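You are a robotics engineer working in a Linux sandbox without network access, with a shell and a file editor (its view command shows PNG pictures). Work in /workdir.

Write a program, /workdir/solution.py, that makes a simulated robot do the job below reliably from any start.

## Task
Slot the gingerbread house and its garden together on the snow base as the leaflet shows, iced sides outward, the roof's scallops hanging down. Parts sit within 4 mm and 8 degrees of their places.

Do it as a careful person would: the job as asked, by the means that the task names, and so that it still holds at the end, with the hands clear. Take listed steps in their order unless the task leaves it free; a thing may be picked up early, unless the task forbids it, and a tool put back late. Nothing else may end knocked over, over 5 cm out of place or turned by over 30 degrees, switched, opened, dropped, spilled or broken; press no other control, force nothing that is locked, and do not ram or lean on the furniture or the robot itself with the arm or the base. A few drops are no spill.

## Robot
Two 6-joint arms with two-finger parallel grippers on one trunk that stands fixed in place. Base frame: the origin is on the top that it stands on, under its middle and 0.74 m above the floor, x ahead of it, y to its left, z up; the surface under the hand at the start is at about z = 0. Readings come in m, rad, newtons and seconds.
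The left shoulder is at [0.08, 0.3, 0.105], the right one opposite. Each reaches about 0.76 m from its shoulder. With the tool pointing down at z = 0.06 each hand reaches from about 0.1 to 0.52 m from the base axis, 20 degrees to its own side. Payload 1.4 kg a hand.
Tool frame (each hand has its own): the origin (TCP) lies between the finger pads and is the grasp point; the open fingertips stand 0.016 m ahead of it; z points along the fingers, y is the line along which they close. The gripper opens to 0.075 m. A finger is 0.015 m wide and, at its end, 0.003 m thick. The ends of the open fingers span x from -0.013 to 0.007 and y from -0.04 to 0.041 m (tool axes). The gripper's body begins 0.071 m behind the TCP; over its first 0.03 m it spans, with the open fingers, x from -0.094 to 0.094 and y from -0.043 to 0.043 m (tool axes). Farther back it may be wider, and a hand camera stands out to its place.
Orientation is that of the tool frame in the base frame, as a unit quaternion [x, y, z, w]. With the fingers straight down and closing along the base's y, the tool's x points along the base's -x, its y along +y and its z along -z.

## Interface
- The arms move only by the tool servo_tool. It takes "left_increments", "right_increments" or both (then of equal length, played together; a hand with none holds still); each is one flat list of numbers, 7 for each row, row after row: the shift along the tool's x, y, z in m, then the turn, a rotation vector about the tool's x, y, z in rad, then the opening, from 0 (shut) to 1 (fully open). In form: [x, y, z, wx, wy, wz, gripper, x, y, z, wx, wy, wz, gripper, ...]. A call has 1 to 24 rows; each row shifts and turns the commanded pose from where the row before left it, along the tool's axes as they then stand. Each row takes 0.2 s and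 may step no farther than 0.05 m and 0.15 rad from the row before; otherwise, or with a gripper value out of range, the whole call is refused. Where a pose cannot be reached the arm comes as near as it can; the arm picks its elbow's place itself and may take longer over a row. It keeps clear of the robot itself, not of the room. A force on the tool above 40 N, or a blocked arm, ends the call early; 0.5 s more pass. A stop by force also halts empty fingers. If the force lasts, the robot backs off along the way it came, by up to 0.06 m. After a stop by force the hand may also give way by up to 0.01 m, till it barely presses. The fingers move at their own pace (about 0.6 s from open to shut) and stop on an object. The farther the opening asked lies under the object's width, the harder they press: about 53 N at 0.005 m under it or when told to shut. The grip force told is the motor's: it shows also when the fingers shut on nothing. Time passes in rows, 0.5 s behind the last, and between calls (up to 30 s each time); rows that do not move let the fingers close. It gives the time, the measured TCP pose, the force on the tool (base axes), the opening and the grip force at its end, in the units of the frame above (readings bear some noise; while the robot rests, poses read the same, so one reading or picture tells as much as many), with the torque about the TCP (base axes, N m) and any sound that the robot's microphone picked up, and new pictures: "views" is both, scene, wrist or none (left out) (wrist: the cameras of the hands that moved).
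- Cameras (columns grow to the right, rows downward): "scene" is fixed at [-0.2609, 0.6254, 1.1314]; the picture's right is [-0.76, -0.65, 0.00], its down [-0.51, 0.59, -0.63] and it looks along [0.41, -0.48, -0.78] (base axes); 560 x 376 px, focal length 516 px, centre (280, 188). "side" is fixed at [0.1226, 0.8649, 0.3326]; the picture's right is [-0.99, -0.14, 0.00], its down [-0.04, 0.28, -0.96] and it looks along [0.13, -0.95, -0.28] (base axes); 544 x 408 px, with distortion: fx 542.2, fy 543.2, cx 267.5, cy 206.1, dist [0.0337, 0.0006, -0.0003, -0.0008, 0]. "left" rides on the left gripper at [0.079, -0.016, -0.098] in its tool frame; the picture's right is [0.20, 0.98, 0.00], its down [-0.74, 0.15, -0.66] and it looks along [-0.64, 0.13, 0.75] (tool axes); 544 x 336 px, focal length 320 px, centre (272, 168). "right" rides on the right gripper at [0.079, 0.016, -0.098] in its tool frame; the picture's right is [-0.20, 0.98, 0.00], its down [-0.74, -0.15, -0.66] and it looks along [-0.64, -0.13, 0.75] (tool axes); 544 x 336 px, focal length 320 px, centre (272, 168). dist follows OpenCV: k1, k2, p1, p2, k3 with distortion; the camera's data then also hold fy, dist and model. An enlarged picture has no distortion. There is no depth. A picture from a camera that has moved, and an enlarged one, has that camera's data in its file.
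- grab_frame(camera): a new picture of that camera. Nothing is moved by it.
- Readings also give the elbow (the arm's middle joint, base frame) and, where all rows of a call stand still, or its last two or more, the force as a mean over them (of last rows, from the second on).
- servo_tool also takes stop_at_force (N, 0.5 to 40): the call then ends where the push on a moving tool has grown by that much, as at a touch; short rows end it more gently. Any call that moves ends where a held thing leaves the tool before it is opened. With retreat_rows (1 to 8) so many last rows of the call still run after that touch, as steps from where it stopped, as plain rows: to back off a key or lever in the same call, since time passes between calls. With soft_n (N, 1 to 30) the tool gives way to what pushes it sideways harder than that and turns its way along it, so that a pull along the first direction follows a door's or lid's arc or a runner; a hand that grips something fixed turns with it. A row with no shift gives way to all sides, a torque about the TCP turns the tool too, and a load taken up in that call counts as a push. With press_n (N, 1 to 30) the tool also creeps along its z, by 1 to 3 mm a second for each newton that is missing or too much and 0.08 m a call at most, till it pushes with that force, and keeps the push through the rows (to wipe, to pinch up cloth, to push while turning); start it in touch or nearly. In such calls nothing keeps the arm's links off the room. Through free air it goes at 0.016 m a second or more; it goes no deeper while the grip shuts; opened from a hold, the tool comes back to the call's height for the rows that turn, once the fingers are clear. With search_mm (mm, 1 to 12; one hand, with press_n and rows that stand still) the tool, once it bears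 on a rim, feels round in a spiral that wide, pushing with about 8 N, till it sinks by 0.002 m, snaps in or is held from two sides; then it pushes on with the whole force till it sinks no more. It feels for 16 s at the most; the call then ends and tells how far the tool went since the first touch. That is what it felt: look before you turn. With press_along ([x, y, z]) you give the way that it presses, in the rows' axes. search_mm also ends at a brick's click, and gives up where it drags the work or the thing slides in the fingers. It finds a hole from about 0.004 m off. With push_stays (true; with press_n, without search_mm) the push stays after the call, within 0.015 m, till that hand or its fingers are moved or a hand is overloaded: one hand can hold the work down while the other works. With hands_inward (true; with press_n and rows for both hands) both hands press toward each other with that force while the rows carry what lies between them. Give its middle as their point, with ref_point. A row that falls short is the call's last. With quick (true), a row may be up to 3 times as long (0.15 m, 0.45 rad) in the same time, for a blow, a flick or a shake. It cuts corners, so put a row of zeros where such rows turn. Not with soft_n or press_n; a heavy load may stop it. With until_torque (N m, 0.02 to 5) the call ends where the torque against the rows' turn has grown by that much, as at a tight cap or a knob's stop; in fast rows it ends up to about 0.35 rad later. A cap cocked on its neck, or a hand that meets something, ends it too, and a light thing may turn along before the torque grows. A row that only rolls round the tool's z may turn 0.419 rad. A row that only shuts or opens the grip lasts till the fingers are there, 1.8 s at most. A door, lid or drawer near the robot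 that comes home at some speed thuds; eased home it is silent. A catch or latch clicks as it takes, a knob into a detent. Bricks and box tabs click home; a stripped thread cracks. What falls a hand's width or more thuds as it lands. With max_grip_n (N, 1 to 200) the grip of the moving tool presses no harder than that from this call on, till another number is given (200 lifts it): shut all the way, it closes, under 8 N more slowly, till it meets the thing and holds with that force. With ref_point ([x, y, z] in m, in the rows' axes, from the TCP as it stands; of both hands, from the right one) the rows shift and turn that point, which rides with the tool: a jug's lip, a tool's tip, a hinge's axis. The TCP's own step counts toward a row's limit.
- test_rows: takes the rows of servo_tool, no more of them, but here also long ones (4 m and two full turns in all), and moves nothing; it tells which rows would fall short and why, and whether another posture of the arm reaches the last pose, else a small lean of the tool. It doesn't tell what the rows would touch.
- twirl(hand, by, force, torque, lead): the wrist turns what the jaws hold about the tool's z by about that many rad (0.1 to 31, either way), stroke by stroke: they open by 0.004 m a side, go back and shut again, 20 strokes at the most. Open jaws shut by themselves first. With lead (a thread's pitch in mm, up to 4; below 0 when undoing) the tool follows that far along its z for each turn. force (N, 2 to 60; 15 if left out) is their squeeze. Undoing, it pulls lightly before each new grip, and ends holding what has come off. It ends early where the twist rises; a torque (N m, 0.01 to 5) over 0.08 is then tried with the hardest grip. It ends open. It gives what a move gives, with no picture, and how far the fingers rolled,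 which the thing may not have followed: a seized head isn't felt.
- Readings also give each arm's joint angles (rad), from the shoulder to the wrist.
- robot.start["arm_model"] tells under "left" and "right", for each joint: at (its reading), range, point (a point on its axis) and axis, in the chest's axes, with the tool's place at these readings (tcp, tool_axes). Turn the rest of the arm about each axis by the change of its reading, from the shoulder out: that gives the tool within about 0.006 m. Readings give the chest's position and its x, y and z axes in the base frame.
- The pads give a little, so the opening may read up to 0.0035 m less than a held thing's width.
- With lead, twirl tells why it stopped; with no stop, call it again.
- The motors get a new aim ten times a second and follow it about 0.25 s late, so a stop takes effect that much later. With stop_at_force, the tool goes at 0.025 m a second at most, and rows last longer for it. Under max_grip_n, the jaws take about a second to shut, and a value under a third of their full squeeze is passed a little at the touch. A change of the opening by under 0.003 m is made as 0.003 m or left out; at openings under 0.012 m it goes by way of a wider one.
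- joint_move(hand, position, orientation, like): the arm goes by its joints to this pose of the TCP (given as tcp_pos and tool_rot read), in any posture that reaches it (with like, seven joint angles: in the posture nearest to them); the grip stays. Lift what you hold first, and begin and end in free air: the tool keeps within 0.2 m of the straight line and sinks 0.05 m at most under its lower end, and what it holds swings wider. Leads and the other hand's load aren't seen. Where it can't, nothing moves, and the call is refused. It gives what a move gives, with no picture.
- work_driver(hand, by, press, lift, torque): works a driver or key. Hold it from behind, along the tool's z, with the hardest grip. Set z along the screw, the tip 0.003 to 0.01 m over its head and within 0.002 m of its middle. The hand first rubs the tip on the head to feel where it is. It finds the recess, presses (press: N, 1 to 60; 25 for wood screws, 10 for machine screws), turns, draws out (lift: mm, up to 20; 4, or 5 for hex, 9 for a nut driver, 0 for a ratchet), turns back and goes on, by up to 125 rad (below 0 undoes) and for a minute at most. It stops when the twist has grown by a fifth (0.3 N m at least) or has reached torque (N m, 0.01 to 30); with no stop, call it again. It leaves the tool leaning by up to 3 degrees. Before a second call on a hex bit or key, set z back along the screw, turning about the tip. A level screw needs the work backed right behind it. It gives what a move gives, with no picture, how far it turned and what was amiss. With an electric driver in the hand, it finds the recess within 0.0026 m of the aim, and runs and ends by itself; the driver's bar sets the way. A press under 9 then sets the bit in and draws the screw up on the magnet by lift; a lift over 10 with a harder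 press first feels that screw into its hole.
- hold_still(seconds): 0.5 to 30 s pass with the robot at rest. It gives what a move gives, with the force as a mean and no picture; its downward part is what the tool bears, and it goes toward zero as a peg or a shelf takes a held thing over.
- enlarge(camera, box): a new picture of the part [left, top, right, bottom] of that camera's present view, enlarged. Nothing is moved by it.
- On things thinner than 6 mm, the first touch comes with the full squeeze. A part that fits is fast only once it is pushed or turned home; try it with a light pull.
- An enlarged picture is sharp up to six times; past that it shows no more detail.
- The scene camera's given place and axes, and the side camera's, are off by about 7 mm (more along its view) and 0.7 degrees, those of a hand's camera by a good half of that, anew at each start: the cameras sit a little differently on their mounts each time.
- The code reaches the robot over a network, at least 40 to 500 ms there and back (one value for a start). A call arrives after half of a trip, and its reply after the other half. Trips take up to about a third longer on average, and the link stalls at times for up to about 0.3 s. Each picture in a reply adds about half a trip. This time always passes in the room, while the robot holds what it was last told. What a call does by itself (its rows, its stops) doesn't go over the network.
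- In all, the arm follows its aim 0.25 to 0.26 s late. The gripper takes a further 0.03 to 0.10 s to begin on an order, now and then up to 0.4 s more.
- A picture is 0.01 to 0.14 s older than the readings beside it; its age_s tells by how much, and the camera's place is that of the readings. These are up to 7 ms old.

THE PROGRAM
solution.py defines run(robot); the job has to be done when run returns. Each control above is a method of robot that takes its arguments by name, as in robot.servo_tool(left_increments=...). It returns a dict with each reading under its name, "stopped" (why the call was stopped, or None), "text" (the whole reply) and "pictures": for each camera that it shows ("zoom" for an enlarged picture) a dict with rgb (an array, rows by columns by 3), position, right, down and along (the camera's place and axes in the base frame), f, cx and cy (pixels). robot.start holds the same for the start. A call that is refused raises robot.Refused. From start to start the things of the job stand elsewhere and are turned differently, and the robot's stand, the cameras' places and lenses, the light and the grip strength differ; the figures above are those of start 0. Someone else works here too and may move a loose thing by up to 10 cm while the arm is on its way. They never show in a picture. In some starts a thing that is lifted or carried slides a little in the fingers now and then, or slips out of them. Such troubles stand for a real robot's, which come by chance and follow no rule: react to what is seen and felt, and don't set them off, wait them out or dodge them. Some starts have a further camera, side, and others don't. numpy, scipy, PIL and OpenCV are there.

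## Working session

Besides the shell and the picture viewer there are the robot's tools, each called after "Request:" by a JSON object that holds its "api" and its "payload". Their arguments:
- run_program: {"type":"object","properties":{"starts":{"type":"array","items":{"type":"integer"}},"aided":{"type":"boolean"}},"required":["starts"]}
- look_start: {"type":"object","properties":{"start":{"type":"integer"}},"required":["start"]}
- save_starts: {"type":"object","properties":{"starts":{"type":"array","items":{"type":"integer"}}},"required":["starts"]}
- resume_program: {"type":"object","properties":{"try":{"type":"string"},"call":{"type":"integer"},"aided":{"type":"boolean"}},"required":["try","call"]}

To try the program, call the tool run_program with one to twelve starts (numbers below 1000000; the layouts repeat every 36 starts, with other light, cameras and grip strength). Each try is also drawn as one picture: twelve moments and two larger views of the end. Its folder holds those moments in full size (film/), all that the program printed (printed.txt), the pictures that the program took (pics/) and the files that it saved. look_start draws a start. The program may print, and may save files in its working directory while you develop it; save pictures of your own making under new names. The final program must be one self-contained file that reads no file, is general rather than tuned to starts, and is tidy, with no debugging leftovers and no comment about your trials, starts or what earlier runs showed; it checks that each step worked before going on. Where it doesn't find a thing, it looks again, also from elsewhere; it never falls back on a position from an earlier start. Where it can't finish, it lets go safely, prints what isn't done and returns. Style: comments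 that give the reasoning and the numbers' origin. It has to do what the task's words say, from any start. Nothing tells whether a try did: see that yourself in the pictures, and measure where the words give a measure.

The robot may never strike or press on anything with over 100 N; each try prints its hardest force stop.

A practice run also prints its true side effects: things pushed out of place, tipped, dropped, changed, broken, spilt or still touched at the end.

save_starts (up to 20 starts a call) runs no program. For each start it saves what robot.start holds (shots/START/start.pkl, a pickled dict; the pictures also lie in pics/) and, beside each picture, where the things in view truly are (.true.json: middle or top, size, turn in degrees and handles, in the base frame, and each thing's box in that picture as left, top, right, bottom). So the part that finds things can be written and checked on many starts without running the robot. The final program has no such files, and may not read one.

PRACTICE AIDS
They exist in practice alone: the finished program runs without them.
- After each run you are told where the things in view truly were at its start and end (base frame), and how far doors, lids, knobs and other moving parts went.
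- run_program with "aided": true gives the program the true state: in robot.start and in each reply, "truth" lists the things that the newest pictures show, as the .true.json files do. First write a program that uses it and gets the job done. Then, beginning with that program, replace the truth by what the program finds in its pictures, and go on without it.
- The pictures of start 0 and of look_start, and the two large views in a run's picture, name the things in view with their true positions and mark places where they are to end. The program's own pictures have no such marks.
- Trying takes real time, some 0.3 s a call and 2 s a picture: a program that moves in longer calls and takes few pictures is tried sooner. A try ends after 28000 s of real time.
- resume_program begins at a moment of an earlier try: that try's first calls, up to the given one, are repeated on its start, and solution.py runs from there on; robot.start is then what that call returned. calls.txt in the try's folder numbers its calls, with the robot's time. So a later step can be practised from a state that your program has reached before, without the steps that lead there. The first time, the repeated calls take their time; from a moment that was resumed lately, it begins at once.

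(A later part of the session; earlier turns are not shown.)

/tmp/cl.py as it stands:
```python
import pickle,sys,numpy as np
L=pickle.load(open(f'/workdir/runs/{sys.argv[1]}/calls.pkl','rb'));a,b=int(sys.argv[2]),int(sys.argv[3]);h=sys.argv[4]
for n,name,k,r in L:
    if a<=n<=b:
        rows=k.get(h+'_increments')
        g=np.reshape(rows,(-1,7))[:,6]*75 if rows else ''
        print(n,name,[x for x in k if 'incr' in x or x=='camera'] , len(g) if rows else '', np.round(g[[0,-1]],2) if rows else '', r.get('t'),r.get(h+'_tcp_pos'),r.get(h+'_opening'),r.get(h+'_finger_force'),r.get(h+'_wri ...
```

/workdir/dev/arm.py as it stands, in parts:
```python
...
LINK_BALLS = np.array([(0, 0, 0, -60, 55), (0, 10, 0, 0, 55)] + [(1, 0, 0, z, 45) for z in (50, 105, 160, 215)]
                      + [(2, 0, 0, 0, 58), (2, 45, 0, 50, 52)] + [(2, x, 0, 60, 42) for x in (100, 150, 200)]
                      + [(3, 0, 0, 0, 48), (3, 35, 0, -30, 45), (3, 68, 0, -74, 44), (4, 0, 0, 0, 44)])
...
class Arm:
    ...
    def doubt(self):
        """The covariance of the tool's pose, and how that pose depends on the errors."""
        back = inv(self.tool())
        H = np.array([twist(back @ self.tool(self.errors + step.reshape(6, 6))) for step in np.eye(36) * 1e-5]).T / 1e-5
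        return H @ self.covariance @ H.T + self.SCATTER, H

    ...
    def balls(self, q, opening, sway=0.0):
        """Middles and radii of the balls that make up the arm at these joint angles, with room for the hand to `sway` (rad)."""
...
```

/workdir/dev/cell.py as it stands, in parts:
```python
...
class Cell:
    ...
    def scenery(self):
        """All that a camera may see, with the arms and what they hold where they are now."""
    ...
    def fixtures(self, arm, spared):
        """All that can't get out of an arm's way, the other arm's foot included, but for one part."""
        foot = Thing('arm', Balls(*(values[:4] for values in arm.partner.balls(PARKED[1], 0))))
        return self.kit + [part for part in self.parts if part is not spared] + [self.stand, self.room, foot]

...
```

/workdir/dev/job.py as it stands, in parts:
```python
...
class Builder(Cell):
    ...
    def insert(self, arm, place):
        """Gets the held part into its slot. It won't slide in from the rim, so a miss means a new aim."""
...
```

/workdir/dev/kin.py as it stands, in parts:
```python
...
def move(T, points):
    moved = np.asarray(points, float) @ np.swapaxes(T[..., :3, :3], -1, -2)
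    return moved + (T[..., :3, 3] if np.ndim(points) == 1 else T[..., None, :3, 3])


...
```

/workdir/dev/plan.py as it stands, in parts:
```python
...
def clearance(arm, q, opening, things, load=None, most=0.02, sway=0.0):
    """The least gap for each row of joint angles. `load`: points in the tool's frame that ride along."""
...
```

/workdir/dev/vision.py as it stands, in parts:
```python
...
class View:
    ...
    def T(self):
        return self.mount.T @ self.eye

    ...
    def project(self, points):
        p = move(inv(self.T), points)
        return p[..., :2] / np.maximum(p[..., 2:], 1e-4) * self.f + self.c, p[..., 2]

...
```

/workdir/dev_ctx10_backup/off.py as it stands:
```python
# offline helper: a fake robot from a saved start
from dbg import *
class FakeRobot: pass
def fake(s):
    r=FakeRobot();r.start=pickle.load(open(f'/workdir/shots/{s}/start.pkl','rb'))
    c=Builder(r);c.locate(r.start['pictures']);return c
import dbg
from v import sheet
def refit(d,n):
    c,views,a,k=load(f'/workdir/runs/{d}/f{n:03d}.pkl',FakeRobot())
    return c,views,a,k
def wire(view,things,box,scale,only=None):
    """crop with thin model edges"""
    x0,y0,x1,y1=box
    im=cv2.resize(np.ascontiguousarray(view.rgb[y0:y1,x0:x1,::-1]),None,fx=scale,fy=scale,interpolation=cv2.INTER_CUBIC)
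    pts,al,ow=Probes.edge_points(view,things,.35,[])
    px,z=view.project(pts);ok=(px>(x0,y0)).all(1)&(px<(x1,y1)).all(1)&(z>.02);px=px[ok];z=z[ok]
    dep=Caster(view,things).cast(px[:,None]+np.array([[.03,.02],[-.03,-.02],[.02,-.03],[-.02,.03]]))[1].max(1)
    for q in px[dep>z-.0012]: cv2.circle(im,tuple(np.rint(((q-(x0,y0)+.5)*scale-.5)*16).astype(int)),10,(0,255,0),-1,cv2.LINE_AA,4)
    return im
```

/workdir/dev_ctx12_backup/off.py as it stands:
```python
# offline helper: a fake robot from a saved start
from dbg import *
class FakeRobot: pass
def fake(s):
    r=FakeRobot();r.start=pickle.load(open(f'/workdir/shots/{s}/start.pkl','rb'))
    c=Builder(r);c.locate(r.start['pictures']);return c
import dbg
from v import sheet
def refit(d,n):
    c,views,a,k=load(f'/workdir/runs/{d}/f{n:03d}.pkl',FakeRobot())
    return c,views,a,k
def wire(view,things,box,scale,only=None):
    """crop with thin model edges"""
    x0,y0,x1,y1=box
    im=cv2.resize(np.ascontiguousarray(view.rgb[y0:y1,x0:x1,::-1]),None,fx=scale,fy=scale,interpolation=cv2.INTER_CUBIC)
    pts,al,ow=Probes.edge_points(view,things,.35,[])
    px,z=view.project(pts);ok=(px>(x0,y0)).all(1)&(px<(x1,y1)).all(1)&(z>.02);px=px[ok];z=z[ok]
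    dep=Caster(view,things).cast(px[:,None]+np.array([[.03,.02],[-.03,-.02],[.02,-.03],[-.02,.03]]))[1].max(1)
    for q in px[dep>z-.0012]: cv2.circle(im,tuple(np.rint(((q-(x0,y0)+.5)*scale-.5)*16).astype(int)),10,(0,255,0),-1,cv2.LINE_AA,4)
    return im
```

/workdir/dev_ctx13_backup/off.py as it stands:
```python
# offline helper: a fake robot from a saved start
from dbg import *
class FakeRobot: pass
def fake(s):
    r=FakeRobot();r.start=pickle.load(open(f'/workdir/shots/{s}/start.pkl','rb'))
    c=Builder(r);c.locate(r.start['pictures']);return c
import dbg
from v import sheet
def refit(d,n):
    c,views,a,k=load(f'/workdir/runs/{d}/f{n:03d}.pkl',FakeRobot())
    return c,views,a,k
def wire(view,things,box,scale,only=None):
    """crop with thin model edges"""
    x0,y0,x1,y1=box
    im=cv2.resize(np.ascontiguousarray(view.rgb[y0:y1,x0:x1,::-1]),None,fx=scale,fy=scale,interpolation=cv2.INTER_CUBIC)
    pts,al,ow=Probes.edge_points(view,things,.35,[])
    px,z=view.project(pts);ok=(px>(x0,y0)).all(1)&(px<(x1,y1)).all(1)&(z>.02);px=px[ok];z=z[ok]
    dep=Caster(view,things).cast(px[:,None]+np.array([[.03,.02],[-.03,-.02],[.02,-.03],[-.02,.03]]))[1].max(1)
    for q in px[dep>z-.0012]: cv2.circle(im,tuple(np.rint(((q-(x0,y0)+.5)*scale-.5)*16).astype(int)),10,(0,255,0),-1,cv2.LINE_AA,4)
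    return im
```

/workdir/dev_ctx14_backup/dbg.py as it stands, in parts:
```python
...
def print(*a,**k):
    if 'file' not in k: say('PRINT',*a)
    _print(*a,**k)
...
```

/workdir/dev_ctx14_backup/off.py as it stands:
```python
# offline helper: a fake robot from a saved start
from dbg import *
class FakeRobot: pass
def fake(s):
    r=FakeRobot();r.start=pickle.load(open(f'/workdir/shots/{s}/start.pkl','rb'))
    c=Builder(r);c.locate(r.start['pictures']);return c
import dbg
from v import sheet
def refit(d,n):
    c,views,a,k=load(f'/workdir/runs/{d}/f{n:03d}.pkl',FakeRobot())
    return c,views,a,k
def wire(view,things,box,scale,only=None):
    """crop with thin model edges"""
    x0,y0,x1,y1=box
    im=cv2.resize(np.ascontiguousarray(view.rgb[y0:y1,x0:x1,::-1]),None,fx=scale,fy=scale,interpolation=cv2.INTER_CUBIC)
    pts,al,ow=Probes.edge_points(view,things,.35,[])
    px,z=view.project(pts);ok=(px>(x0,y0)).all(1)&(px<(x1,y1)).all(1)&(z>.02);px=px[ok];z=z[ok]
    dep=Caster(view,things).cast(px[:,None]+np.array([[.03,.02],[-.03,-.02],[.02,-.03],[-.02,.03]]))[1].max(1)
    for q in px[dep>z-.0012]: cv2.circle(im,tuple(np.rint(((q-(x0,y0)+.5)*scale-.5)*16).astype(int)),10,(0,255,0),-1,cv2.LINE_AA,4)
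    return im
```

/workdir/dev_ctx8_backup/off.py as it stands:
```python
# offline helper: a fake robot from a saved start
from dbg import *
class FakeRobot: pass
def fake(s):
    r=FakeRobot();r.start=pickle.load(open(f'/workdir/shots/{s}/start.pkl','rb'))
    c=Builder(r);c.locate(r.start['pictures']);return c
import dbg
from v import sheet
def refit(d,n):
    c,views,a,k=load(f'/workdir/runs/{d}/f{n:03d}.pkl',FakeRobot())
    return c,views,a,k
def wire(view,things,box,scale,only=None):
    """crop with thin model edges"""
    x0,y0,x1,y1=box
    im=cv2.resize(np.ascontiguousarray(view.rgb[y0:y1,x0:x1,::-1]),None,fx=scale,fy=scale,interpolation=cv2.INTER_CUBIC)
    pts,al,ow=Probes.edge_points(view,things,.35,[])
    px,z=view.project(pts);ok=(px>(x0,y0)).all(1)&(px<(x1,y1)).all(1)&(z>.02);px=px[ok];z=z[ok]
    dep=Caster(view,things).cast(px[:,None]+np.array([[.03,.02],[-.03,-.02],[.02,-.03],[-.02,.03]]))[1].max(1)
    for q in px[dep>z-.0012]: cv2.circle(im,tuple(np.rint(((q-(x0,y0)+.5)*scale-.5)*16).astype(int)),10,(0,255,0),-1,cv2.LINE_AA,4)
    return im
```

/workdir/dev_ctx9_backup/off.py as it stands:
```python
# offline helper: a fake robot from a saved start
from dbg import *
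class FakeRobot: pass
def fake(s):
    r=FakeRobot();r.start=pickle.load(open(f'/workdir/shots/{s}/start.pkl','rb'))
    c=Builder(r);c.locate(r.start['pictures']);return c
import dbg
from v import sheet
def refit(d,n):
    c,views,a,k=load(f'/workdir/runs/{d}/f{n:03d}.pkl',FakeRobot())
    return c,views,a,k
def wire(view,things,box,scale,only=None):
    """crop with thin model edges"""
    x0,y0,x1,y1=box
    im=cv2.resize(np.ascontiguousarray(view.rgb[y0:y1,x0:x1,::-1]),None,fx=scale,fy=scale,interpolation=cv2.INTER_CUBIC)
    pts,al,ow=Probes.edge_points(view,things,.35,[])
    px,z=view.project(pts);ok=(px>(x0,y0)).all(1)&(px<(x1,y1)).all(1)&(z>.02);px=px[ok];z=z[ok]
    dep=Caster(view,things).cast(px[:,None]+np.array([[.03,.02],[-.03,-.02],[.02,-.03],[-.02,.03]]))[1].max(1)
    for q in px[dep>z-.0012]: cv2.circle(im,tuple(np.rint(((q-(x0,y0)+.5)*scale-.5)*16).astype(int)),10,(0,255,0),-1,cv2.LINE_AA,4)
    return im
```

Request:
{"api": "run_program", "payload": {"starts": [38,42,43,52,45,41]}}

```text
start 38: the program ran to its end; ended at 3105 s after 1341 calls; force stops 0; side effects: none; picture: runs/066_start38/film.png
truly, at the start (base frame, m): gingerbread side wall middle [0.19, 0.15, 0.047], turned -90.0 degrees; gingerbread side wall middle [0.26, 0.15, 0.047], turned -90.0 degrees; gingerbread door gable middle [0.35, -0.3, 0.071], turned -90.0 degrees; gingerbread window gable middle [0.434, -0.293, 0.071], turned -90.0 degrees; gingerbread roof panel middle [0.34, 0.15, 0.045], turned -90.0 degrees; gingerbread roof panel middle [0.415, 0.15, 0.045], turned -90.0 degrees; gingerbread ridge strip middle [0.25, 0.292, 0.026], turned -90.0 degrees; gingerbread chimney middle [0.285, -0.472, 0.027], turned -79.0 degrees; gumdrop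 middle [0.238, -0.348, 0.02], turned -142.0 degrees; peppermint stick middle [0.335, -0.445, 0.042], turned -90.0 degrees; gingerbread fence middle [0.19, -0.255, 0.03], turned -90.0 degrees; peppermint stick middle [0.405, -0.445, 0.042], turned -90.0 degrees; gingerbread fence middle [0.19, -0.345, 0.03], turned -90.0 degrees; gingerbread fir tree middle [0.27, -0.255, 0.05], turned -90.0 degrees; gingerbread man middle [0.27, -0.34, 0.047], turned -90.0 degrees; blue pastry board middle [0.305, -0.075, 0.014], turned -90.0 degrees
truly, at the end (base frame, m): gingerbread side wall middle [0.346, -0.03, 0.052], turned 180.0 degrees; gingerbread side wall middle [0.345, -0.12, 0.052], turned 0.0 degrees; gingerbread door gable middle [0.293, -0.076, 0.086], turned -90.0 degrees; gingerbread window gable middle [0.397, -0.076, 0.086], turned 90.0 degrees; gingerbread roof panel middle [0.347, -0.035, 0.106], turned 180.0 degrees; gingerbread roof panel middle [0.345, -0.117, 0.106], turned 0.0 degrees; gingerbread ridge strip middle [0.347, -0.076, 0.14], turned -91.0 degrees; gingerbread chimney middle [0.347, -0.076, 0.159], turned -91.0 degrees; gumdrop middle [0.316, -0.076, 0.152], turned 147.0 degrees; peppermint stick middle [0.252, -0.049, 0.047], turned 0.0 degrees; gingerbread fence middle [0.187, -0.015, 0.035], turned -90.0 degrees; gumdrop middle [0.378, -0.076, 0.152], turned 17.0 degrees; peppermint stick middle [0.252, -0.102, 0.047], turned -165.0 degrees; gingerbread fence middle [0.188, -0.135, 0.035], turned -90.0 degrees; gingerbread fir tree middle [0.238, -0.004, 0.055], turned -90.0 degrees; gingerbread man middle [0.238, -0.147, 0.052], turned -90.0 degrees
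window gable: the part has moved
back gumdrop: the gumdrop is not where it should be
front gumdrop: the gumdrop is not where it should be
front gumdrop: the gumdrop is not where it should be
right fence: the part has moved
The house and its garden stand.

start 42: the program ran to its end; ended at 3690 s after 1983 calls; force stops 0; side effects: gb ridge broken; picture: runs/066_start42/film.png
truly, at the start (base frame, m): gingerbread side wall middle [0.24, 0.25, 0.047], turned -90.0 degrees; gingerbread side wall middle [0.31, 0.25, 0.047], turned -90.0 degrees; gingerbread door gable middle [0.4, -0.2, 0.071], turned -90.0 degrees; gingerbread window gable middle [0.475, -0.2, 0.071], turned -90.0 degrees; gingerbread roof panel middle [0.39, 0.25, 0.045], turned -90.0 degrees; gingerbread roof panel middle [0.465, 0.25, 0.045], turned -90.0 degrees; gingerbread ridge strip middle [0.3, 0.392, 0.026], turned -90.0 degrees; gingerbread chimney middle [0.452, -0.31, 0.027], turned -139.0 degrees; gumdrop middle [0.201, -0.137, 0.011], turned 70.0 degrees; peppermint stick middle [0.385, -0.345, 0.042], turned -90.0 degrees; gingerbread fence middle [0.24, -0.155, 0.03], turned -90.0 degrees; gumdrop middle [0.28, -0.121, 0.02], turned 37.0 degrees; peppermint stick middle [0.455, -0.345, 0.042], turned -90.0 degrees; gingerbread fence middle [0.24, -0.245, 0.03], turned -90.0 degrees; gingerbread fir tree middle [0.32, -0.155, 0.05], turned -90.0 degrees; gingerbread man middle [0.32, -0.24, 0.047], turned -90.0 degrees
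truly, at the end (base frame, m): gingerbread side wall middle [0.394, -0.02, 0.052], turned 0.0 degrees; gingerbread side wall middle [0.395, 0.07, 0.052], turned -180.0 degrees; gingerbread door gable middle [0.343, 0.024, 0.086], turned -91.0 degrees; gingerbread window gable middle [0.447, 0.025, 0.086], turned 90.0 degrees; gingerbread roof panel middle [0.441, 0.182, 0.025], turned -179.0 degrees; gingerbread roof panel middle [0.395, -0.018, 0.108], turned 1.0 degrees; gingerbread ridge strip middle [7.45, 0.25, -60.733], turned -88.0 degrees; gingerbread chimney middle [0.344, 0.155, 0.034], turned 90.0 degrees; gumdrop middle [0.361, 0.025, 0.151], turned -57.0 degrees; peppermint stick middle [0.302, 0.05, 0.047], turned -15.0 degrees; gingerbread fence middle [0.238, 0.085, 0.035], turned -90.0 degrees; gumdrop middle [0.369, -0.318, 0.018], turned 16.0 degrees; peppermint stick middle [0.3, 0.003, 0.047], turned -164.0 degrees; gingerbread fence middle [0.238, -0.036, 0.035], turned -90.0 degrees; gingerbread fir tree middle [0.288, 0.096, 0.055], turned -90.0 degrees; gingerbread man middle [0.288, -0.048, 0.052], turned -90.0 degrees
chimney: the chimney is not where it should be
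right stick: the stick is not where it should be
right stick: no part was found that a hand can take there
front gumdrop: the gumdrop is not where it should be
right stick: no part was found that a hand can take there
right stick: no part was found that a hand can take there
back gumdrop: the gumdrop is not where it should be
back gumdrop: the gumdrop is not where it should be
back gumdrop: the gumdrop is not where it should be
back gumdrop: the gumdrop is not where it should be
back gumdrop: the gumdrop is not where it should be
front gumdrop: the gumdrop is not where it should be
front gumdrop: the part has moved
front gumdrop: the part has moved
chimney: the chimney is not where it should be
chimney: no part was found that a hand can take there
right stick: no part was found that a hand can take there
ridge: the ridge is not where it should be
Not done: ridge, back gumdrop, chimney, right stick

start 43: the program ran to its end; ended at 2840 s after 1705 calls; force stops 0; side effects: none; picture: runs/066_start43/film.png
truly, at the start (base frame, m): gingerbread side wall middle [0.24, 0.25, 0.047], turned -90.0 degrees; gingerbread side wall middle [0.31, 0.25, 0.047], turned -90.0 degrees; gingerbread door gable middle [0.4, -0.2, 0.071], turned -90.0 degrees; gingerbread window gable middle [0.475, -0.2, 0.071], turned -90.0 degrees; gingerbread roof panel middle [0.39, 0.25, 0.045], turned -90.0 degrees; gingerbread roof panel middle [0.465, 0.25, 0.045], turned -90.0 degrees; gingerbread ridge strip middle [0.3, 0.392, 0.026], turned -90.0 degrees; gingerbread chimney middle [0.178, -0.19, 0.01], turned 81.0 degrees; gumdrop middle [0.359, -0.208, 0.02], turned 23.0 degrees; peppermint stick middle [0.385, -0.345, 0.042], turned -90.0 degrees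; gingerbread fence middle [0.24, -0.155, 0.03], turned -90.0 degrees; gumdrop middle [0.276, -0.183, 0.02], turned -109.0 degrees; peppermint stick middle [0.455, -0.345, 0.042], turned -90.0 degrees; gingerbread fence middle [0.24, -0.245, 0.03], turned -90.0 degrees; gingerbread fir tree middle [0.32, -0.155, 0.05], turned -90.0 degrees; gingerbread man middle [0.32, -0.24, 0.047], turned -90.0 degrees
truly, at the end (base frame, m): gingerbread side wall middle [0.395, -0.02, 0.052], turned 0.0 degrees; gingerbread side wall middle [0.394, 0.07, 0.052], turned -180.0 degrees; gingerbread door gable middle [0.343, 0.025, 0.086], turned -90.0 degrees; gingerbread window gable middle [0.447, 0.026, 0.086], turned 90.0 degrees; gingerbread roof panel middle [0.394, 0.066, 0.106], turned -180.0 degrees; gingerbread roof panel middle [0.395, -0.015, 0.106], turned 0.0 degrees; gingerbread ridge strip middle [0.395, 0.026, 0.14], turned -90.0 degrees; gingerbread chimney middle [0.394, 0.026, 0.159], turned 91.0 degrees; gumdrop middle [0.364, 0.026, 0.152], turned 172.0 degrees; peppermint stick middle [0.303, -0.001, 0.047], turned -165.0 degrees; gingerbread fence middle [0.238, 0.085, 0.035], turned -90.0 degrees; gumdrop middle [0.426, 0.026, 0.152], turned -31.0 degrees; peppermint stick middle [0.302, 0.051, 0.047], turned -30.0 degrees; gingerbread fence middle [0.238, -0.035, 0.035], turned -90.0 degrees; gingerbread fir tree middle [0.288, 0.097, 0.055], turned -90.0 degrees; gingerbread man middle [0.288, -0.047, 0.052], turned -90.0 degrees
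back gumdrop: the part has moved
back gumdrop: the gumdrop is not where it should be
back gumdrop: the part has moved
back gumdrop: the gumdrop is not where it should be
back gumdrop: the gumdrop is not where it should be
front gumdrop: the part has moved
front gumdrop: the part has moved
right fence: the part has moved
CAP

start 52: the program ran to its end; ended at 2169 s after 1192 calls; force stops 0; side effects: none; picture: runs/066_start52/film.png
truly, at the start (base frame, m): gingerbread side wall middle [0.24, 0.3, 0.047], turned -90.0 degrees; gingerbread side wall middle [0.31, 0.3, 0.047], turned -90.0 degrees; gingerbread door gable middle [0.4, -0.15, 0.071], turned -90.0 degrees; gingerbread window gable middle [0.475, -0.15, 0.071], turned -90.0 degrees; gingerbread roof panel middle [0.39, 0.3, 0.045], turned -90.0 degrees; gingerbread roof panel middle [0.465, 0.3, 0.045], turned -90.0 degrees; gingerbread ridge strip middle [0.3, 0.442, 0.026], turned -90.0 degrees; gingerbread chimney middle [0.183, -0.124, 0.01], turned 86.0 degrees; gumdrop middle [0.49, -0.354, 0.011], turned 12.0 degrees; peppermint stick middle [0.385, -0.295, 0.042], turned -90.0 degrees; gingerbread fence middle [0.24, -0.105, 0.03], turned -90.0 degrees; gumdrop middle [0.363, -0.247, 0.02], turned -12.0 degrees; peppermint stick middle [0.455, -0.295, 0.042], turned -90.0 degrees; gingerbread fence middle [0.24, -0.195, 0.03], turned -90.0 degrees; gingerbread fir tree middle [0.32, -0.105, 0.05], turned -90.0 degrees; gingerbread man middle [0.32, -0.19, 0.047], turned -90.0 degrees
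truly, at the end (base frame, m): gingerbread side wall middle [0.395, 0.03, 0.052], turned 0.0 degrees; gingerbread side wall middle [0.394, 0.12, 0.052], turned 180.0 degrees; gingerbread door gable middle [0.342, 0.076, 0.086], turned -90.0 degrees; gingerbread window gable middle [0.446, 0.076, 0.086], turned 90.0 degrees; gingerbread roof panel middle [0.394, 0.117, 0.106], turned 180.0 degrees; gingerbread roof panel middle [0.395, 0.035, 0.106], turned 0.0 degrees; gingerbread ridge strip middle [0.394, 0.076, 0.14], turned -90.0 degrees; gingerbread chimney middle [0.395, 0.076, 0.159], turned -90.0 degrees; gumdrop middle [0.364, 0.076, 0.152], turned 126.0 degrees; peppermint stick middle [0.302, 0.049, 0.047], turned -180.0 degrees; gingerbread fence middle [0.238, 0.135, 0.035], turned -90.0 degrees; gumdrop middle [0.425, 0.076, 0.152], turned 72.0 degrees; peppermint stick middle [0.302, 0.101, 0.047], turned -30.0 degrees; gingerbread fence middle [0.238, 0.014, 0.035], turned -90.0 degrees; gingerbread fir tree middle [0.288, 0.147, 0.055], turned -90.0 degrees; gingerbread man middle [0.288, 0.002, 0.052], turned -90.0 degrees
The house and its garden stand.

start 45: the program ran to its end; ended at 1660 s after 1101 calls; force stops 0; side effects: none; picture: runs/066_start45/film.png
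truly, at the start (base frame, m): gingerbread side wall middle [0.19, 0.15, 0.047], turned -90.0 degrees; gingerbread side wall middle [0.26, 0.15, 0.047], turned -90.0 degrees; gingerbread door gable middle [0.35, -0.3, 0.071], turned -90.0 degrees; gingerbread window gable middle [0.424, -0.294, 0.071], turned -90.0 degrees; gingerbread roof panel middle [0.34, 0.15, 0.045], turned -90.0 degrees; gingerbread roof panel middle [0.415, 0.15, 0.045], turned -90.0 degrees; gingerbread ridge strip middle [0.25, 0.292, 0.026], turned -90.0 degrees; gingerbread chimney middle [0.066, -0.445, 0.018], turned -144.0 degrees; peppermint stick middle [0.335, -0.445, 0.042], turned -90.0 degrees; gingerbread fence middle [0.19, -0.255, 0.03], turned -90.0 degrees; gumdrop middle [0.412, -0.483, 0.02], turned 99.0 degrees; peppermint stick middle [0.405, -0.445, 0.042], turned -90.0 degrees; gingerbread fence middle [0.19, -0.345, 0.03], turned -90.0 degrees; gingerbread fir tree middle [0.27, -0.255, 0.05], turned -90.0 degrees; gingerbread man middle [0.27, -0.34, 0.047], turned -90.0 degrees; blue pastry board middle [0.305, -0.075, 0.014], turned -90.0 degrees
truly, at the end (base frame, m): gingerbread side wall middle [0.345, -0.03, 0.052], turned 180.0 degrees; gingerbread side wall middle [0.344, -0.12, 0.052], turned 0.0 degrees; gingerbread door gable middle [0.292, -0.075, 0.086], turned -91.0 degrees; gingerbread window gable middle [0.397, -0.076, 0.086], turned 89.0 degrees; gingerbread roof panel middle [0.346, -0.034, 0.106], turned 180.0 degrees; gingerbread roof panel middle [0.343, -0.116, 0.106], turned 0.0 degrees; gingerbread ridge strip middle [0.344, -0.076, 0.14], turned -90.0 degrees; gingerbread chimney middle [0.344, -0.075, 0.159], turned -1.0 degrees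; gumdrop middle [0.375, -0.076, 0.152], turned 115.0 degrees; peppermint stick middle [0.252, -0.049, 0.047], turned 0.0 degrees; gingerbread fence middle [0.188, -0.015, 0.035], turned -90.0 degrees; gumdrop middle [0.313, -0.075, 0.152], turned -127.0 degrees; peppermint stick middle [0.252, -0.102, 0.047], turned -165.0 degrees; gingerbread fence middle [0.188, -0.135, 0.035], turned -90.0 degrees; gingerbread fir tree middle [0.238, -0.004, 0.055], turned -90.0 degrees; gingerbread man middle [0.238, -0.147, 0.052], turned -90.0 degrees
The house and its garden stand.

start 41: the program ran to its end; ended at 2682 s after 1449 calls; force stops 0; side effects: none; picture: runs/066_start41/film.png
truly, at the start (base frame, m): gingerbread side wall middle [0.24, 0.25, 0.047], turned -90.0 degrees; gingerbread side wall middle [0.31, 0.25, 0.047], turned -90.0 degrees; gingerbread door gable middle [0.4, -0.2, 0.071], turned -90.0 degrees; gingerbread window gable middle [0.475, -0.2, 0.071], turned -90.0 degrees; gingerbread roof panel middle [0.39, 0.25, 0.045], turned -90.0 degrees; gingerbread roof panel middle [0.465, 0.25, 0.045], turned -90.0 degrees; gingerbread ridge strip middle [0.3, 0.392, 0.026], turned -90.0 degrees; gingerbread chimney middle [0.47, -0.305, 0.027], turned -108.0 degrees; gumdrop middle [0.344, -0.333, 0.02], turned 160.0 degrees; peppermint stick middle [0.385, -0.345, 0.042], turned -90.0 degrees; gingerbread fence middle [0.24, -0.155, 0.03], turned -90.0 degrees; gumdrop middle [0.293, -0.24, 0.02], turned -97.0 degrees; peppermint stick middle [0.455, -0.345, 0.042], turned -90.0 degrees; gingerbread fence middle [0.24, -0.245, 0.03], turned -90.0 degrees; gingerbread fir tree middle [0.32, -0.155, 0.05], turned -90.0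 degrees; gingerbread man middle [0.32, -0.24, 0.047], turned -90.0 degrees
truly, at the end (base frame, m): gingerbread side wall middle [0.395, -0.019, 0.052], turned 0.0 degrees; gingerbread side wall middle [0.395, 0.071, 0.052], turned -180.0 degrees; gingerbread door gable middle [0.343, 0.026, 0.086], turned -90.0 degrees; gingerbread window gable middle [0.447, 0.026, 0.086], turned 90.0 degrees; gingerbread roof panel middle [0.395, 0.067, 0.106], turned -180.0 degrees; gingerbread roof panel middle [0.394, -0.015, 0.106], turned 0.0 degrees; gingerbread ridge strip middle [0.396, 0.026, 0.14], turned -90.0 degrees; gingerbread chimney middle [0.396, 0.026, 0.159], turned -180.0 degrees; gumdrop middle [0.427, 0.026, 0.152], turned 127.0 degrees; peppermint stick middle [0.302, -0.001, 0.047], turned -150.0 degrees; gingerbread fence middle [0.238, 0.085, 0.035], turned -90.0 degrees; gumdrop middle [0.365, 0.025, 0.152], turned 30.0 degrees; peppermint stick middle [0.302, 0.051, 0.047], turned -30.0 degrees; gingerbread fence middle [0.238, -0.036, 0.035], turned -90.0 degrees; gingerbread fir tree middle [0.288, 0.096, 0.055], turned -90.0 degrees; gingerbread man middle [0.288, -0.047, 0.052], turned -90.0 degrees
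front gumdrop: the gumdrop is not where it should be
front gumdrop: the part has moved
front gumdrop: stopped in row 3 (left hand): the held thing left the tool; the commanded pose is now the measured one
front gumdrop: the part has moved
front gumdrop: the gumdrop is not where it should be
The house and its garden stand.
```

```bash
cd /workdir; for s in 38 41 43; do echo "== $s"; grep -E "===== .*(gum|chim)|PRINT|  ! (approach|take|lift|look|pinch|confirm)|next_leg.*gumdrop|> find|> pinch" runs/066_start$s/log.txt | awk '/===== back gum/{f=1} /===== chim/{f=0} f' | sed -E 's/ +/ /g; s/\[ /[/g; s/EMPTY//; s/^\[([0-9]+) [0-9]+\]/\1/; s/(back|front) gumdrop//g; s/> next_leg \([0-9]+\)/leg/' | grep -v PRINT | cut -c1-165 | head -42; done
```

```text
== 38
682 ===== 
699 > find (17) gumdrop [288.4 -248.1 9. ] [0. 0. -24.5] True
699 leg   right [288.4 -248.1 9. ] [0. 0. -24.5] -> rest [245. -340. 9.] [0. 0. 0.] grasp [-3.3 -5.6 23.3] [-180. 30. -120.] w17
704 ! approach Lost ['gumdrop'] 
723 > find (19) gumdrop [351.3 -187.3 9. ] [0. -0. -78.8] True
723 leg   right [351.3 -187.3 9. ] [0. -0. -78.8] ->  [426. 25. 141.3] [0. 0. 0.] grasp [-0.9 -3.3 24.6] [-180. 15. -105.] w17
735 > pinch (2) right tcp [349.7 -187.5 32.9] [179.9 14.8 176.3] open 16.5 F3.6 3.60
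771 ===== 
787 > find (16) gumdrop [288.2 -248. 9. ] [-0. -0. -3.4] True
787 leg   right [288.2 -248. 9. ] [-0. -0. -3.4] -> rest [310. -340. 9.] [0. 0. 45.] grasp [-5.6 -3.2 23.3] [180. 30. -150.] w17
792 ! approach Lost ['gumdrop'] 
807 > find (15) gumdrop [288.1 -247.3 9.5] [-0.4 -0. -3.4] True
807 leg   right [288.1 -247.3 9.5] [-0.4 -0. -3.4] -> rest [280. -200. 9.] [0. 0. 0.] grasp [-5.6 -3.2 23.3] [-180. 30. -150.] w17
812 ! approach Lost ['gumdrop'] 
826 > find (14) gumdrop [287.8 -247. 9.5] [-0.4 0. -3.4] True
826 leg   right [287.8 -247. 9.5] [-0.4 0. -3.4] ->  [364. 25. 141.3] [0. 0. 0.] grasp [-1.7 -2.9 24.6] [180. -15. 60.] w17
837 > pinch (2) right tcp [285.7 -250. 34.1] [179.8 -14.6 56.6] open 16.2 F4.7 4.70
== 41
646 ===== 
646 leg   right [344.1 -333.2 9. ] [-0. 0. -60.6] -> rest [280. -200. 9.] [0. 0. 0.] grasp [-2.4 -2.4 24.6] [-180. 15. -135.] w17
661 > pinch (2) right tcp [340.2 -332.4 34.4] [179.9 15.2 164.4] open 16.4 F3.8 3.80
692 leg   left [280. -200. 9.] [0. 0. 0.] -> rest [420. 390. 9.] [0. 0. 0.] grasp [-3.3 5.6 23.3] [180. 30. 120.] w17
708 > pinch (2) left tcp [276.5 -194. 32.8] [179.8 30.1 119.8] open 16.6 F2.1 2.10
739 leg   left [420. 390. 9.] [0. 0. 0.] ->  [426. 25. 141.3] [0. 0. 0.] grasp [-0. -6.5 23.3] [180. -30. 90.] w17
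754 > pinch (2) left tcp [419.9 384. 31.4] [179.1 -28.7 90.4] open 16.4 F5.3 5.30
783 ===== 
783 leg   right [292.9 -240.1 9. ] [-0. 0. 8.9] -> rest [245. -340. 9.] [0. 0. 45.] grasp [-6.3 1.7 23.3] [180. 30. 165.] w17
792 ! approach Lost ['gumdrop'] 
808 > find (16) gumdrop [293.1 -239.8 9. ] [-0. 0. 8.9] True
808 leg   right [293.1 -239.8 9. ] [-0. 0. 8.9] -> rest [245. -340. 9.] [0. 0. 45.] grasp [-6.3 1.7 23.3] [180. 30. 165.] w17
818 > pinch (2) right tcp [287. -239.8 33.5] [-179.7 30. 174. ] open 16.4 F4.2 4.20
847 leg   right [245. -340. 9.] [0. 0. 45.] ->  [364. 25. 141.3] [0. 0. 0.] grasp [0. 9.2 21.2] [-180. -45. -90.] w17
855 ! approach Stopped ['the part has moved'] 
855 leg   left [236.8 -339.4 8.9] [-1.7 -0.5 45. ] -> rest [420. 390. 9.] [0. 0. 0.] grasp [4.6 8. 21.2] [180. 45. 60.] w17
879 ! pinch Stopped ['stopped in row 3 (left hand): the held thing left the tool; the commanded pose is now the measured one'] 
879 ! take Stopped ['stopped in row 3 (left hand): the held thing left the tool; the commanded pose is now the measured one'] 
881 leg   right [244.7 -339.8 9. ] [-2.1 -0.3 45. ] -> rest [245. -340. 9.] [0. 0. 45.] grasp [-0. 0. 25.] [180. 0. 180.] w17
897 > pinch (2) right tcp [244.6 -338.7 35.1] [-177.8 0.4 -134.9] open 16.1 F3.9 3.90
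922 leg   right [245. -340. 9.] [0. 0. 45.] ->  [364. 25. 141.3] [0. 0. 0.] grasp [0. 9.2 21.2] [-180. -45. -90.] w17
930 ! approach Stopped ['the part has moved'] 
930 leg   right [236.7 -340.1 8.9] [-1.1 -0.4 45. ] -> rest [280. -200. 9.] [0. 0. 45.] grasp [-0. 0. 25.] [180. 0. 180.] w17
935 ! approach Lost ['gumdrop'] 
== 43
563 ===== 
563 leg   right [358.9 -207.8 9. ] [-0. 0. 4.1] -> rest [245. -340. 9.] [0. 0. 45.] grasp [-0. 0. 25.] [180. 0. 180.] w17
580 > pinch (2) right tcp [358.9 -207.9 33.2] [-180. -0.2 -175.8] open 16.2 F4.7 4.70
622 leg   right [245. -340. 9.] [0. 0. 45.] ->  [426. 25. 141.3] [0. 0. 0.] grasp [0. 9.2 21.2] [-180. -45. -90.] w17
630 ! approach Stopped ['the part has moved'] 
630 leg   right [235.3 -339.1 9. ] [-1.3 0.4 45. ] -> rest [245. -340. 9.] [0. 0. 45.] grasp [-0. 0. 25.] [180. 0. 180.] w17
635 ! approach Lost ['gumdrop'] 
647 > find (12) gumdrop [245.4 -339.9 9. ] [-0. -0.1 45. ] True
647 leg   right [245.4 -339.9 9. ] [-0. -0.1 45. ] ->  [426. 25. 141.3] [0. 0. 0.] grasp [0. 9.2 21.2] [-180. -45. -90.] w17
653 ! approach Stopped ['the part has moved'] 
653 leg   left [276. -183.2 9. ] [-0. 0. -62.9] -> rest [420. 390. 9.] [0. 0. 0.] grasp [-6.3 1.7 23.3] [180. 30. 165.] w17
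662 ! approach Lost ['gumdrop'] 
678 > find (16) gumdrop [245.2 -340. 9. ] [-0.1 0. -154.4] True
678 leg   right [245.2 -340. 9. ] [-0.1 0. -154.4] -> rest [310. -340. 9.] [0. 0. 45.] grasp [-2.9 1.7 24.6] [180. -15. -30.] w17
688 > pinch (2) right tcp [248.5 -340.6 34.2] [179.9 -15.3 175.7] open 16.5 F1.7 1.70
691 > pinch (2) right tcp [248.5 -340.6 34.2] [179.9 -15.3 175.7] open 16.2 F4.2 4.20
725 leg   right [235.3 -339. 9. ] [-1.3 0.5 45. ] -> rest [245. -340. 9.] [0. 0. 45.] grasp [-0. -0. 25.] [-180. 0. -135.] w17
734 ! approach Lost ['gumdrop'] 
734 ===== 
746 > find (12) gumdrop [295.4 -243.7 9. ] [-0. 0. -0.1] True
746 leg   right [310. -340. 9.] [0. 0. 45.] -> rest [245. -340. 9.] [0. 0. 45.] grasp [-0. 0. 25.] [180. 0. 180.] w17
757 > pinch (2) right tcp [311.3 -339.2 35. ] [180. -0.1 -134.8] open 16.5 F2.1 2.10
796 leg   right [245. -340. 9.] [0. 0. 45.] ->  [364. 25. 141.3] [0. 0. 0.] grasp [0. 9.2 21.2] [-180. -45. -90.] w17
804 ! approach Stopped ['the part has moved'] 
804 leg   right [235.1 -339. 9. ] [-1.3 0.6 45. ] ->  [364. 25. 141.3] [0. 0. 0.] grasp [1.7 6.3 23.3] [-180. -30. -105.] w17
808 ! approach Stopped ['the part has moved'] 
808 leg   right [245. -339.7 8.9] [-2.9 -1.5 45. ] ->  [364. 25. 141.3] [0. 0. 0.] grasp [-1.7 -6.3 23.3] [180. -30. 75.] w17
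820 > pinch (2) right tcp [245.8 -344.1 33.2] [178. -27.7 121.1] open 16.2 F4.0 4.00
1375 ===== 
1375 leg   right [295.4 -243.7 9. ] [-0. 0. -0.1] ->  [426. 25. 141.3] [0. 0. 0.] grasp [-9.2 0. 21.2] [-180. 45. -180.] w17
1387 > pinch (2) right tcp [285.3 -244.4 30.2] [179.8 45.1 179.5] open 16.2 F5.0 5.00
1508 leg   left [295.4 -243.7 9. ] [-0. 0. -0.1] ->  [426. 25. 141.3] [0. 0. 0.] grasp [-8.9 2.4 21.2] [-180. 45. 165.] w17
1525 > pinch (2) left tcp [286.3 -239.8 25.5] [179.3 44.8 164.3] open 16.7 F6.6 6.60
1556 leg   right [295.4 -243.7 9. ] [-0. 0. -0.1] ->  [426. 25. 141.3] [0. 0. 0.] grasp [-9.2 0. 21.2] [-180. 45. -180.] w17
1574 > pinch (2) right tcp [285.2 -243.2 29.8] [-179.7 44.7 180. ] open 16.5 F5.5 5.50
1605 leg   right [295.4 -243.7 9. ] [-0. 0. -0.1] -> rest [280. -200. 9.] [0. 0. 45.] grasp [-0. 0. 25.] [180. 0. 180.] w17
1620 > pinch (2) right tcp [295.8 -244. 33.6] [179.9 0.1 179.9] open 16.2 F4.7 4.70
1648 leg   left [280. -200. 9.] [0. 0. 45.] ->  [426. 25. 141.3] [0. 0. 0.] grasp [0. 6.5 23.3] [180. 30. 90.] w17
1665 > pinch (2) left tcp [274.3 -194.9 32.6] [179.9 30. 135. ] open 16.5 F5.6 5.60
```

```bash
cd /workdir; for p in "41 792" "41 855" "43 630" "43 635" "38 792" "43 662"; do set -- $p; awk -v c=$2 'index($0,"["c" ")==1{f=1} f{print; if(/approach/) exit}' runs/066_start$1/log.txt | sed -E 's/ +/ /g' | cut -c1-170 | head -5; done
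```

```text
[792 1784] fit 120 0.3s x2 share 0.43 | right f320 0.69 d[ 0.3 0. 0.3 -1.9 2.3 2.9]
 gumdrop 0.43 at [ 292.8 -240.2 9. ] [-0. 0. 8.9] sd [ 0.6 0.4 0.1 10. 10. 2. ]
[792 1784] > likeness (0) gumdrop [ 292.8 -240.2 9. ] [-0. 0. 8.9] 0.10
[792 1784] ! approach Lost ['gumdrop'] 
[855 1939] fit 132 0.3s x2W share 0.69 | right f320 0.21 d[-0.3 -0.6 0.1 -0.4 -0.6 0.3]
 gumdrop 0.69 at [ 236.8 -339.4 8.9] [-1.7 -0.5 45. ] sd [ 0.5 0.5 0.6 33.5 31.7 8. ]
[855 1939] ! approach Stopped ['the part has moved'] 
[630 1312] fit 103 0.3s x2W share 0.77 | right f320 0.15 d[ 1. 0.6 0.2 -0.7 1.8 -0. ]
 gumdrop 0.77 at [ 235.3 -339.1 9. ] [-1.3 0.4 45. ] sd [ 0.5 0.5 0.6 32.4 28.2 8. ]
[630 1312] ! approach Stopped ['the part has moved'] 
[635 1341] fit 104 0.3s x2 share 0.00 | right f320 0.83 d[-0.5 -0. 0.2 1.5 1. -2. ]
 gumdrop 0.00 at [ 235.3 -339.1 9. ] [-1.3 0.4 45. ] sd [ 2.3 2.3 0.2 10. 10. 2. ]
[635 1341] > likeness (0) gumdrop [ 235.3 -339.1 9. ] [-1.3 0.4 45. ] 0.01
[635 1341] ! approach Lost ['gumdrop'] 
[792 2543] fit 164 0.1s x2 share 0.31 | right f320 0.65 d[0.2 0.4 0.2 0.1 0.9 2.9]
 gumdrop 0.29 at [ 288.2 -248. 9. ] [-0. -0. -3.4] sd [ 0.9 0.8 0.1 10. 10. 2. ]
[792 2543] > likeness (0) gumdrop [ 288.2 -248. 9. ] [-0. -0. -3.4] -0.12
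[792 2543] ! approach Lost ['gumdrop'] 
[662 1429] fit 111 0.4s x2 share 0.00 | left f320 0.73 d[ 0. 0.8 -0. -0.8 0.3 -0.3]
 gumdrop 0.00 at [ 276. -183.2 9. ] [ -0. 0. -62.9] sd [ 3. 3. 0.2 10. 10. 2. ]
[662 1429] > likeness (0) gumdrop [ 276. -183.2 9. ] [ -0. 0. -62.9] -0.49
[662 1429] ! approach Lost ['gumdrop'] 
```

```bash
cd /workdir; cat > /tmp/k3.py <<'E'
import sys,warnings;sys.path.insert(0,'/workdir/dev');warnings.simplefilter('ignore')
from off import *
ims=[]
for d,n in eval(sys.argv[1]):
    c,views,a,k=refit(d,n);v=views[0];part=a[0].thing
    px=v.project(move(part.T,part.shape.middle))[0].astype(int);R=int(sys.argv[2]) if len(sys.argv)>2 else 50
    x0,y0=np.clip(px-R,0,v.size-2*R)
    raw=cv2.resize(np.ascontiguousarray(v.rgb[y0:y0+2*R,x0:x0+2*R,::-1]),(300,300),interpolation=cv2.INTER_CUBIC)
    ims.append(np.vstack([raw,cv2.resize(wire(v,c.scenery(),(x0,y0,x0+2*R,y0+2*R),3),(300,300))]))
cv2.imwrite('/tmp/k3.png',np.hstack(ims))
E
python3 /tmp/k3.py "[('066_start41',120),('066_start41',132),('066_start43',103),('066_start38',164)]"
```

```text
(no output)
```

View /tmp/k3.png

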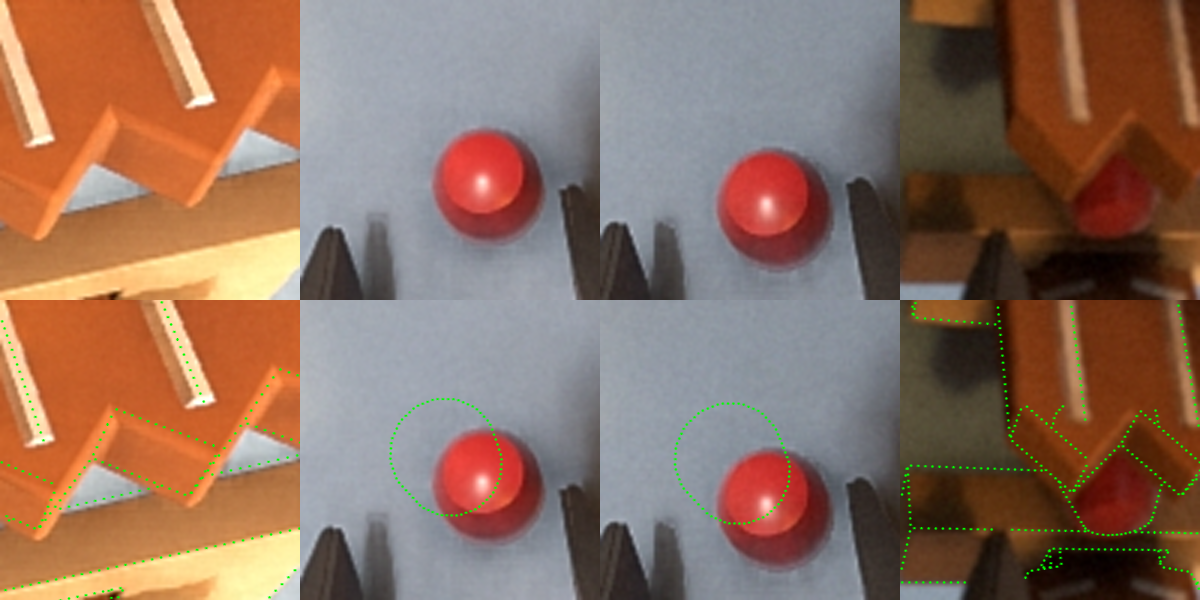

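```bash
cd /workdir; cat > /tmp/k4.py <<'E'
import sys,warnings;sys.path.insert(0,'/workdir/dev');warnings.simplefilter('ignore')
from off import *
ims=[]
for d,n in [('066_start41',132),('066_start43',103)]:
    c,views,a,k=refit(d,n);v=views[0];arm=c.arms['right']
    pts,r=arm.balls(arm.q,arm.opening);h=np.arange(len(LINK_BALLS),len(LINK_BALLS)+16)
    own=np.linalg.norm(pts[h,None]-pts[None,:5],axis=2)-r[h,None]-r[:5]
    print(d,'q',arm.q*100,'force',arm.force,'own',own.min(1)*1e3,own.argmin(1),'cam',v.T[:3,3]*1e3,'ball',pts[h[11]]*1e3,'sd',np.sqrt(np.diag(arm.doubt()[0]))*1e3,'fix',[(t.name,round(clearance(arm,arm.q[None],arm.opening,[t],most=.05)[0]*1e3)) for t in c.fixtures(arm,a[0].thing)[:2]+[c.room]])
    ims.append(wire(v,c.scenery(),(0,0,544,336),1))
cv2.imwrite('/tmp/k3.png',np.hstack(ims))
E
python3 /tmp/k4.py; python3 /tmp/cl.py 066_start43 622 630 right | cut -c1-200 | head -20
```

```text
066_start41 q [  77.5  -40.3  280.2   86.2  236.3 -168. ] force [ 0.3  0.4 -0.5] own [ 69.3  47.1  25.2  72.   51.7  32.6  79.9  60.8  43.   25.   47.6 106.   63.1  71.5  82.3  95. ] [0 0 0 1 1 1 1 1 1 1 1 1 1 1 1 1] cam [ 166.  -453.1   97.6] ball [ 206.5 -325.9  182. ] sd [0.7 0.7 0.7 3.1 3.3 3.1] fix [('base', 10), ('board', 10), ('room', 10)]
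066_start43 q [  72.3  -43.9  283.7   81.9  232.9 -161.8] force [ 1.5  0.7 -0.2] own [ 66.7  44.7  23.2  71.7  52.1  33.7  79.7  61.2  44.2  22.4  46.5 106.2  61.2  70.1  81.4  94.5] [0 0 0 1 1 1 1 1 1 1 1 1 1 1 1 1] cam [ 182.1 -381.   156.1] ball [ 206.4 -327.2  182.3] sd [0.7 0.8 0.7 3.2 3.7 3.1] fix [('base', 7), ('board', 7), ('room', 7)]
622 servo_tool ['right_increments'] 6 [31. 31.] 963.4 [0.2431, -0.3395, 0.0564] 0.0313 0.1 [-0.2, 0.5, -2.8] None
623 servo_tool ['left_increments']   980.0 [0.2448, -0.3397, 0.0589] 0.0313 0.1 [0.8, -0.3, -2.2] None
624 servo_tool ['left_increments']   984.0 [0.2451, -0.3397, 0.0591] 0.0313 0.1 [-1.2, -0.3, -1.7] None
625 joint_move []   984.8 [0.2451, -0.3397, 0.0592] 0.0313 0.0 [-0.4, 0.9, -1.2] None
626 servo_tool ['right_increments'] 3 [31. 31.] 986.1 [0.2459, -0.3397, 0.0591] 0.0313 0.1 [1.5, 0.3, 0.1] None
627 servo_tool ['right_increments'] 24 [31. 31.] 991.7 [0.2411, -0.3402, 0.0883] 0.0313 0.0 [0.3, -0.5, 1.6] None
628 servo_tool ['right_increments'] 15 [31. 31.] 995.4 [0.2375, -0.3385, 0.0407] 0.0313 0.1 [0.4, -1.0, 1.8] None
629 joint_move []   996.2 [0.2374, -0.3386, 0.0401] 0.0313 0.0 [1.5, 0.7, -0.2] None
630 grab_frame ['camera']   None None None None None None
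```

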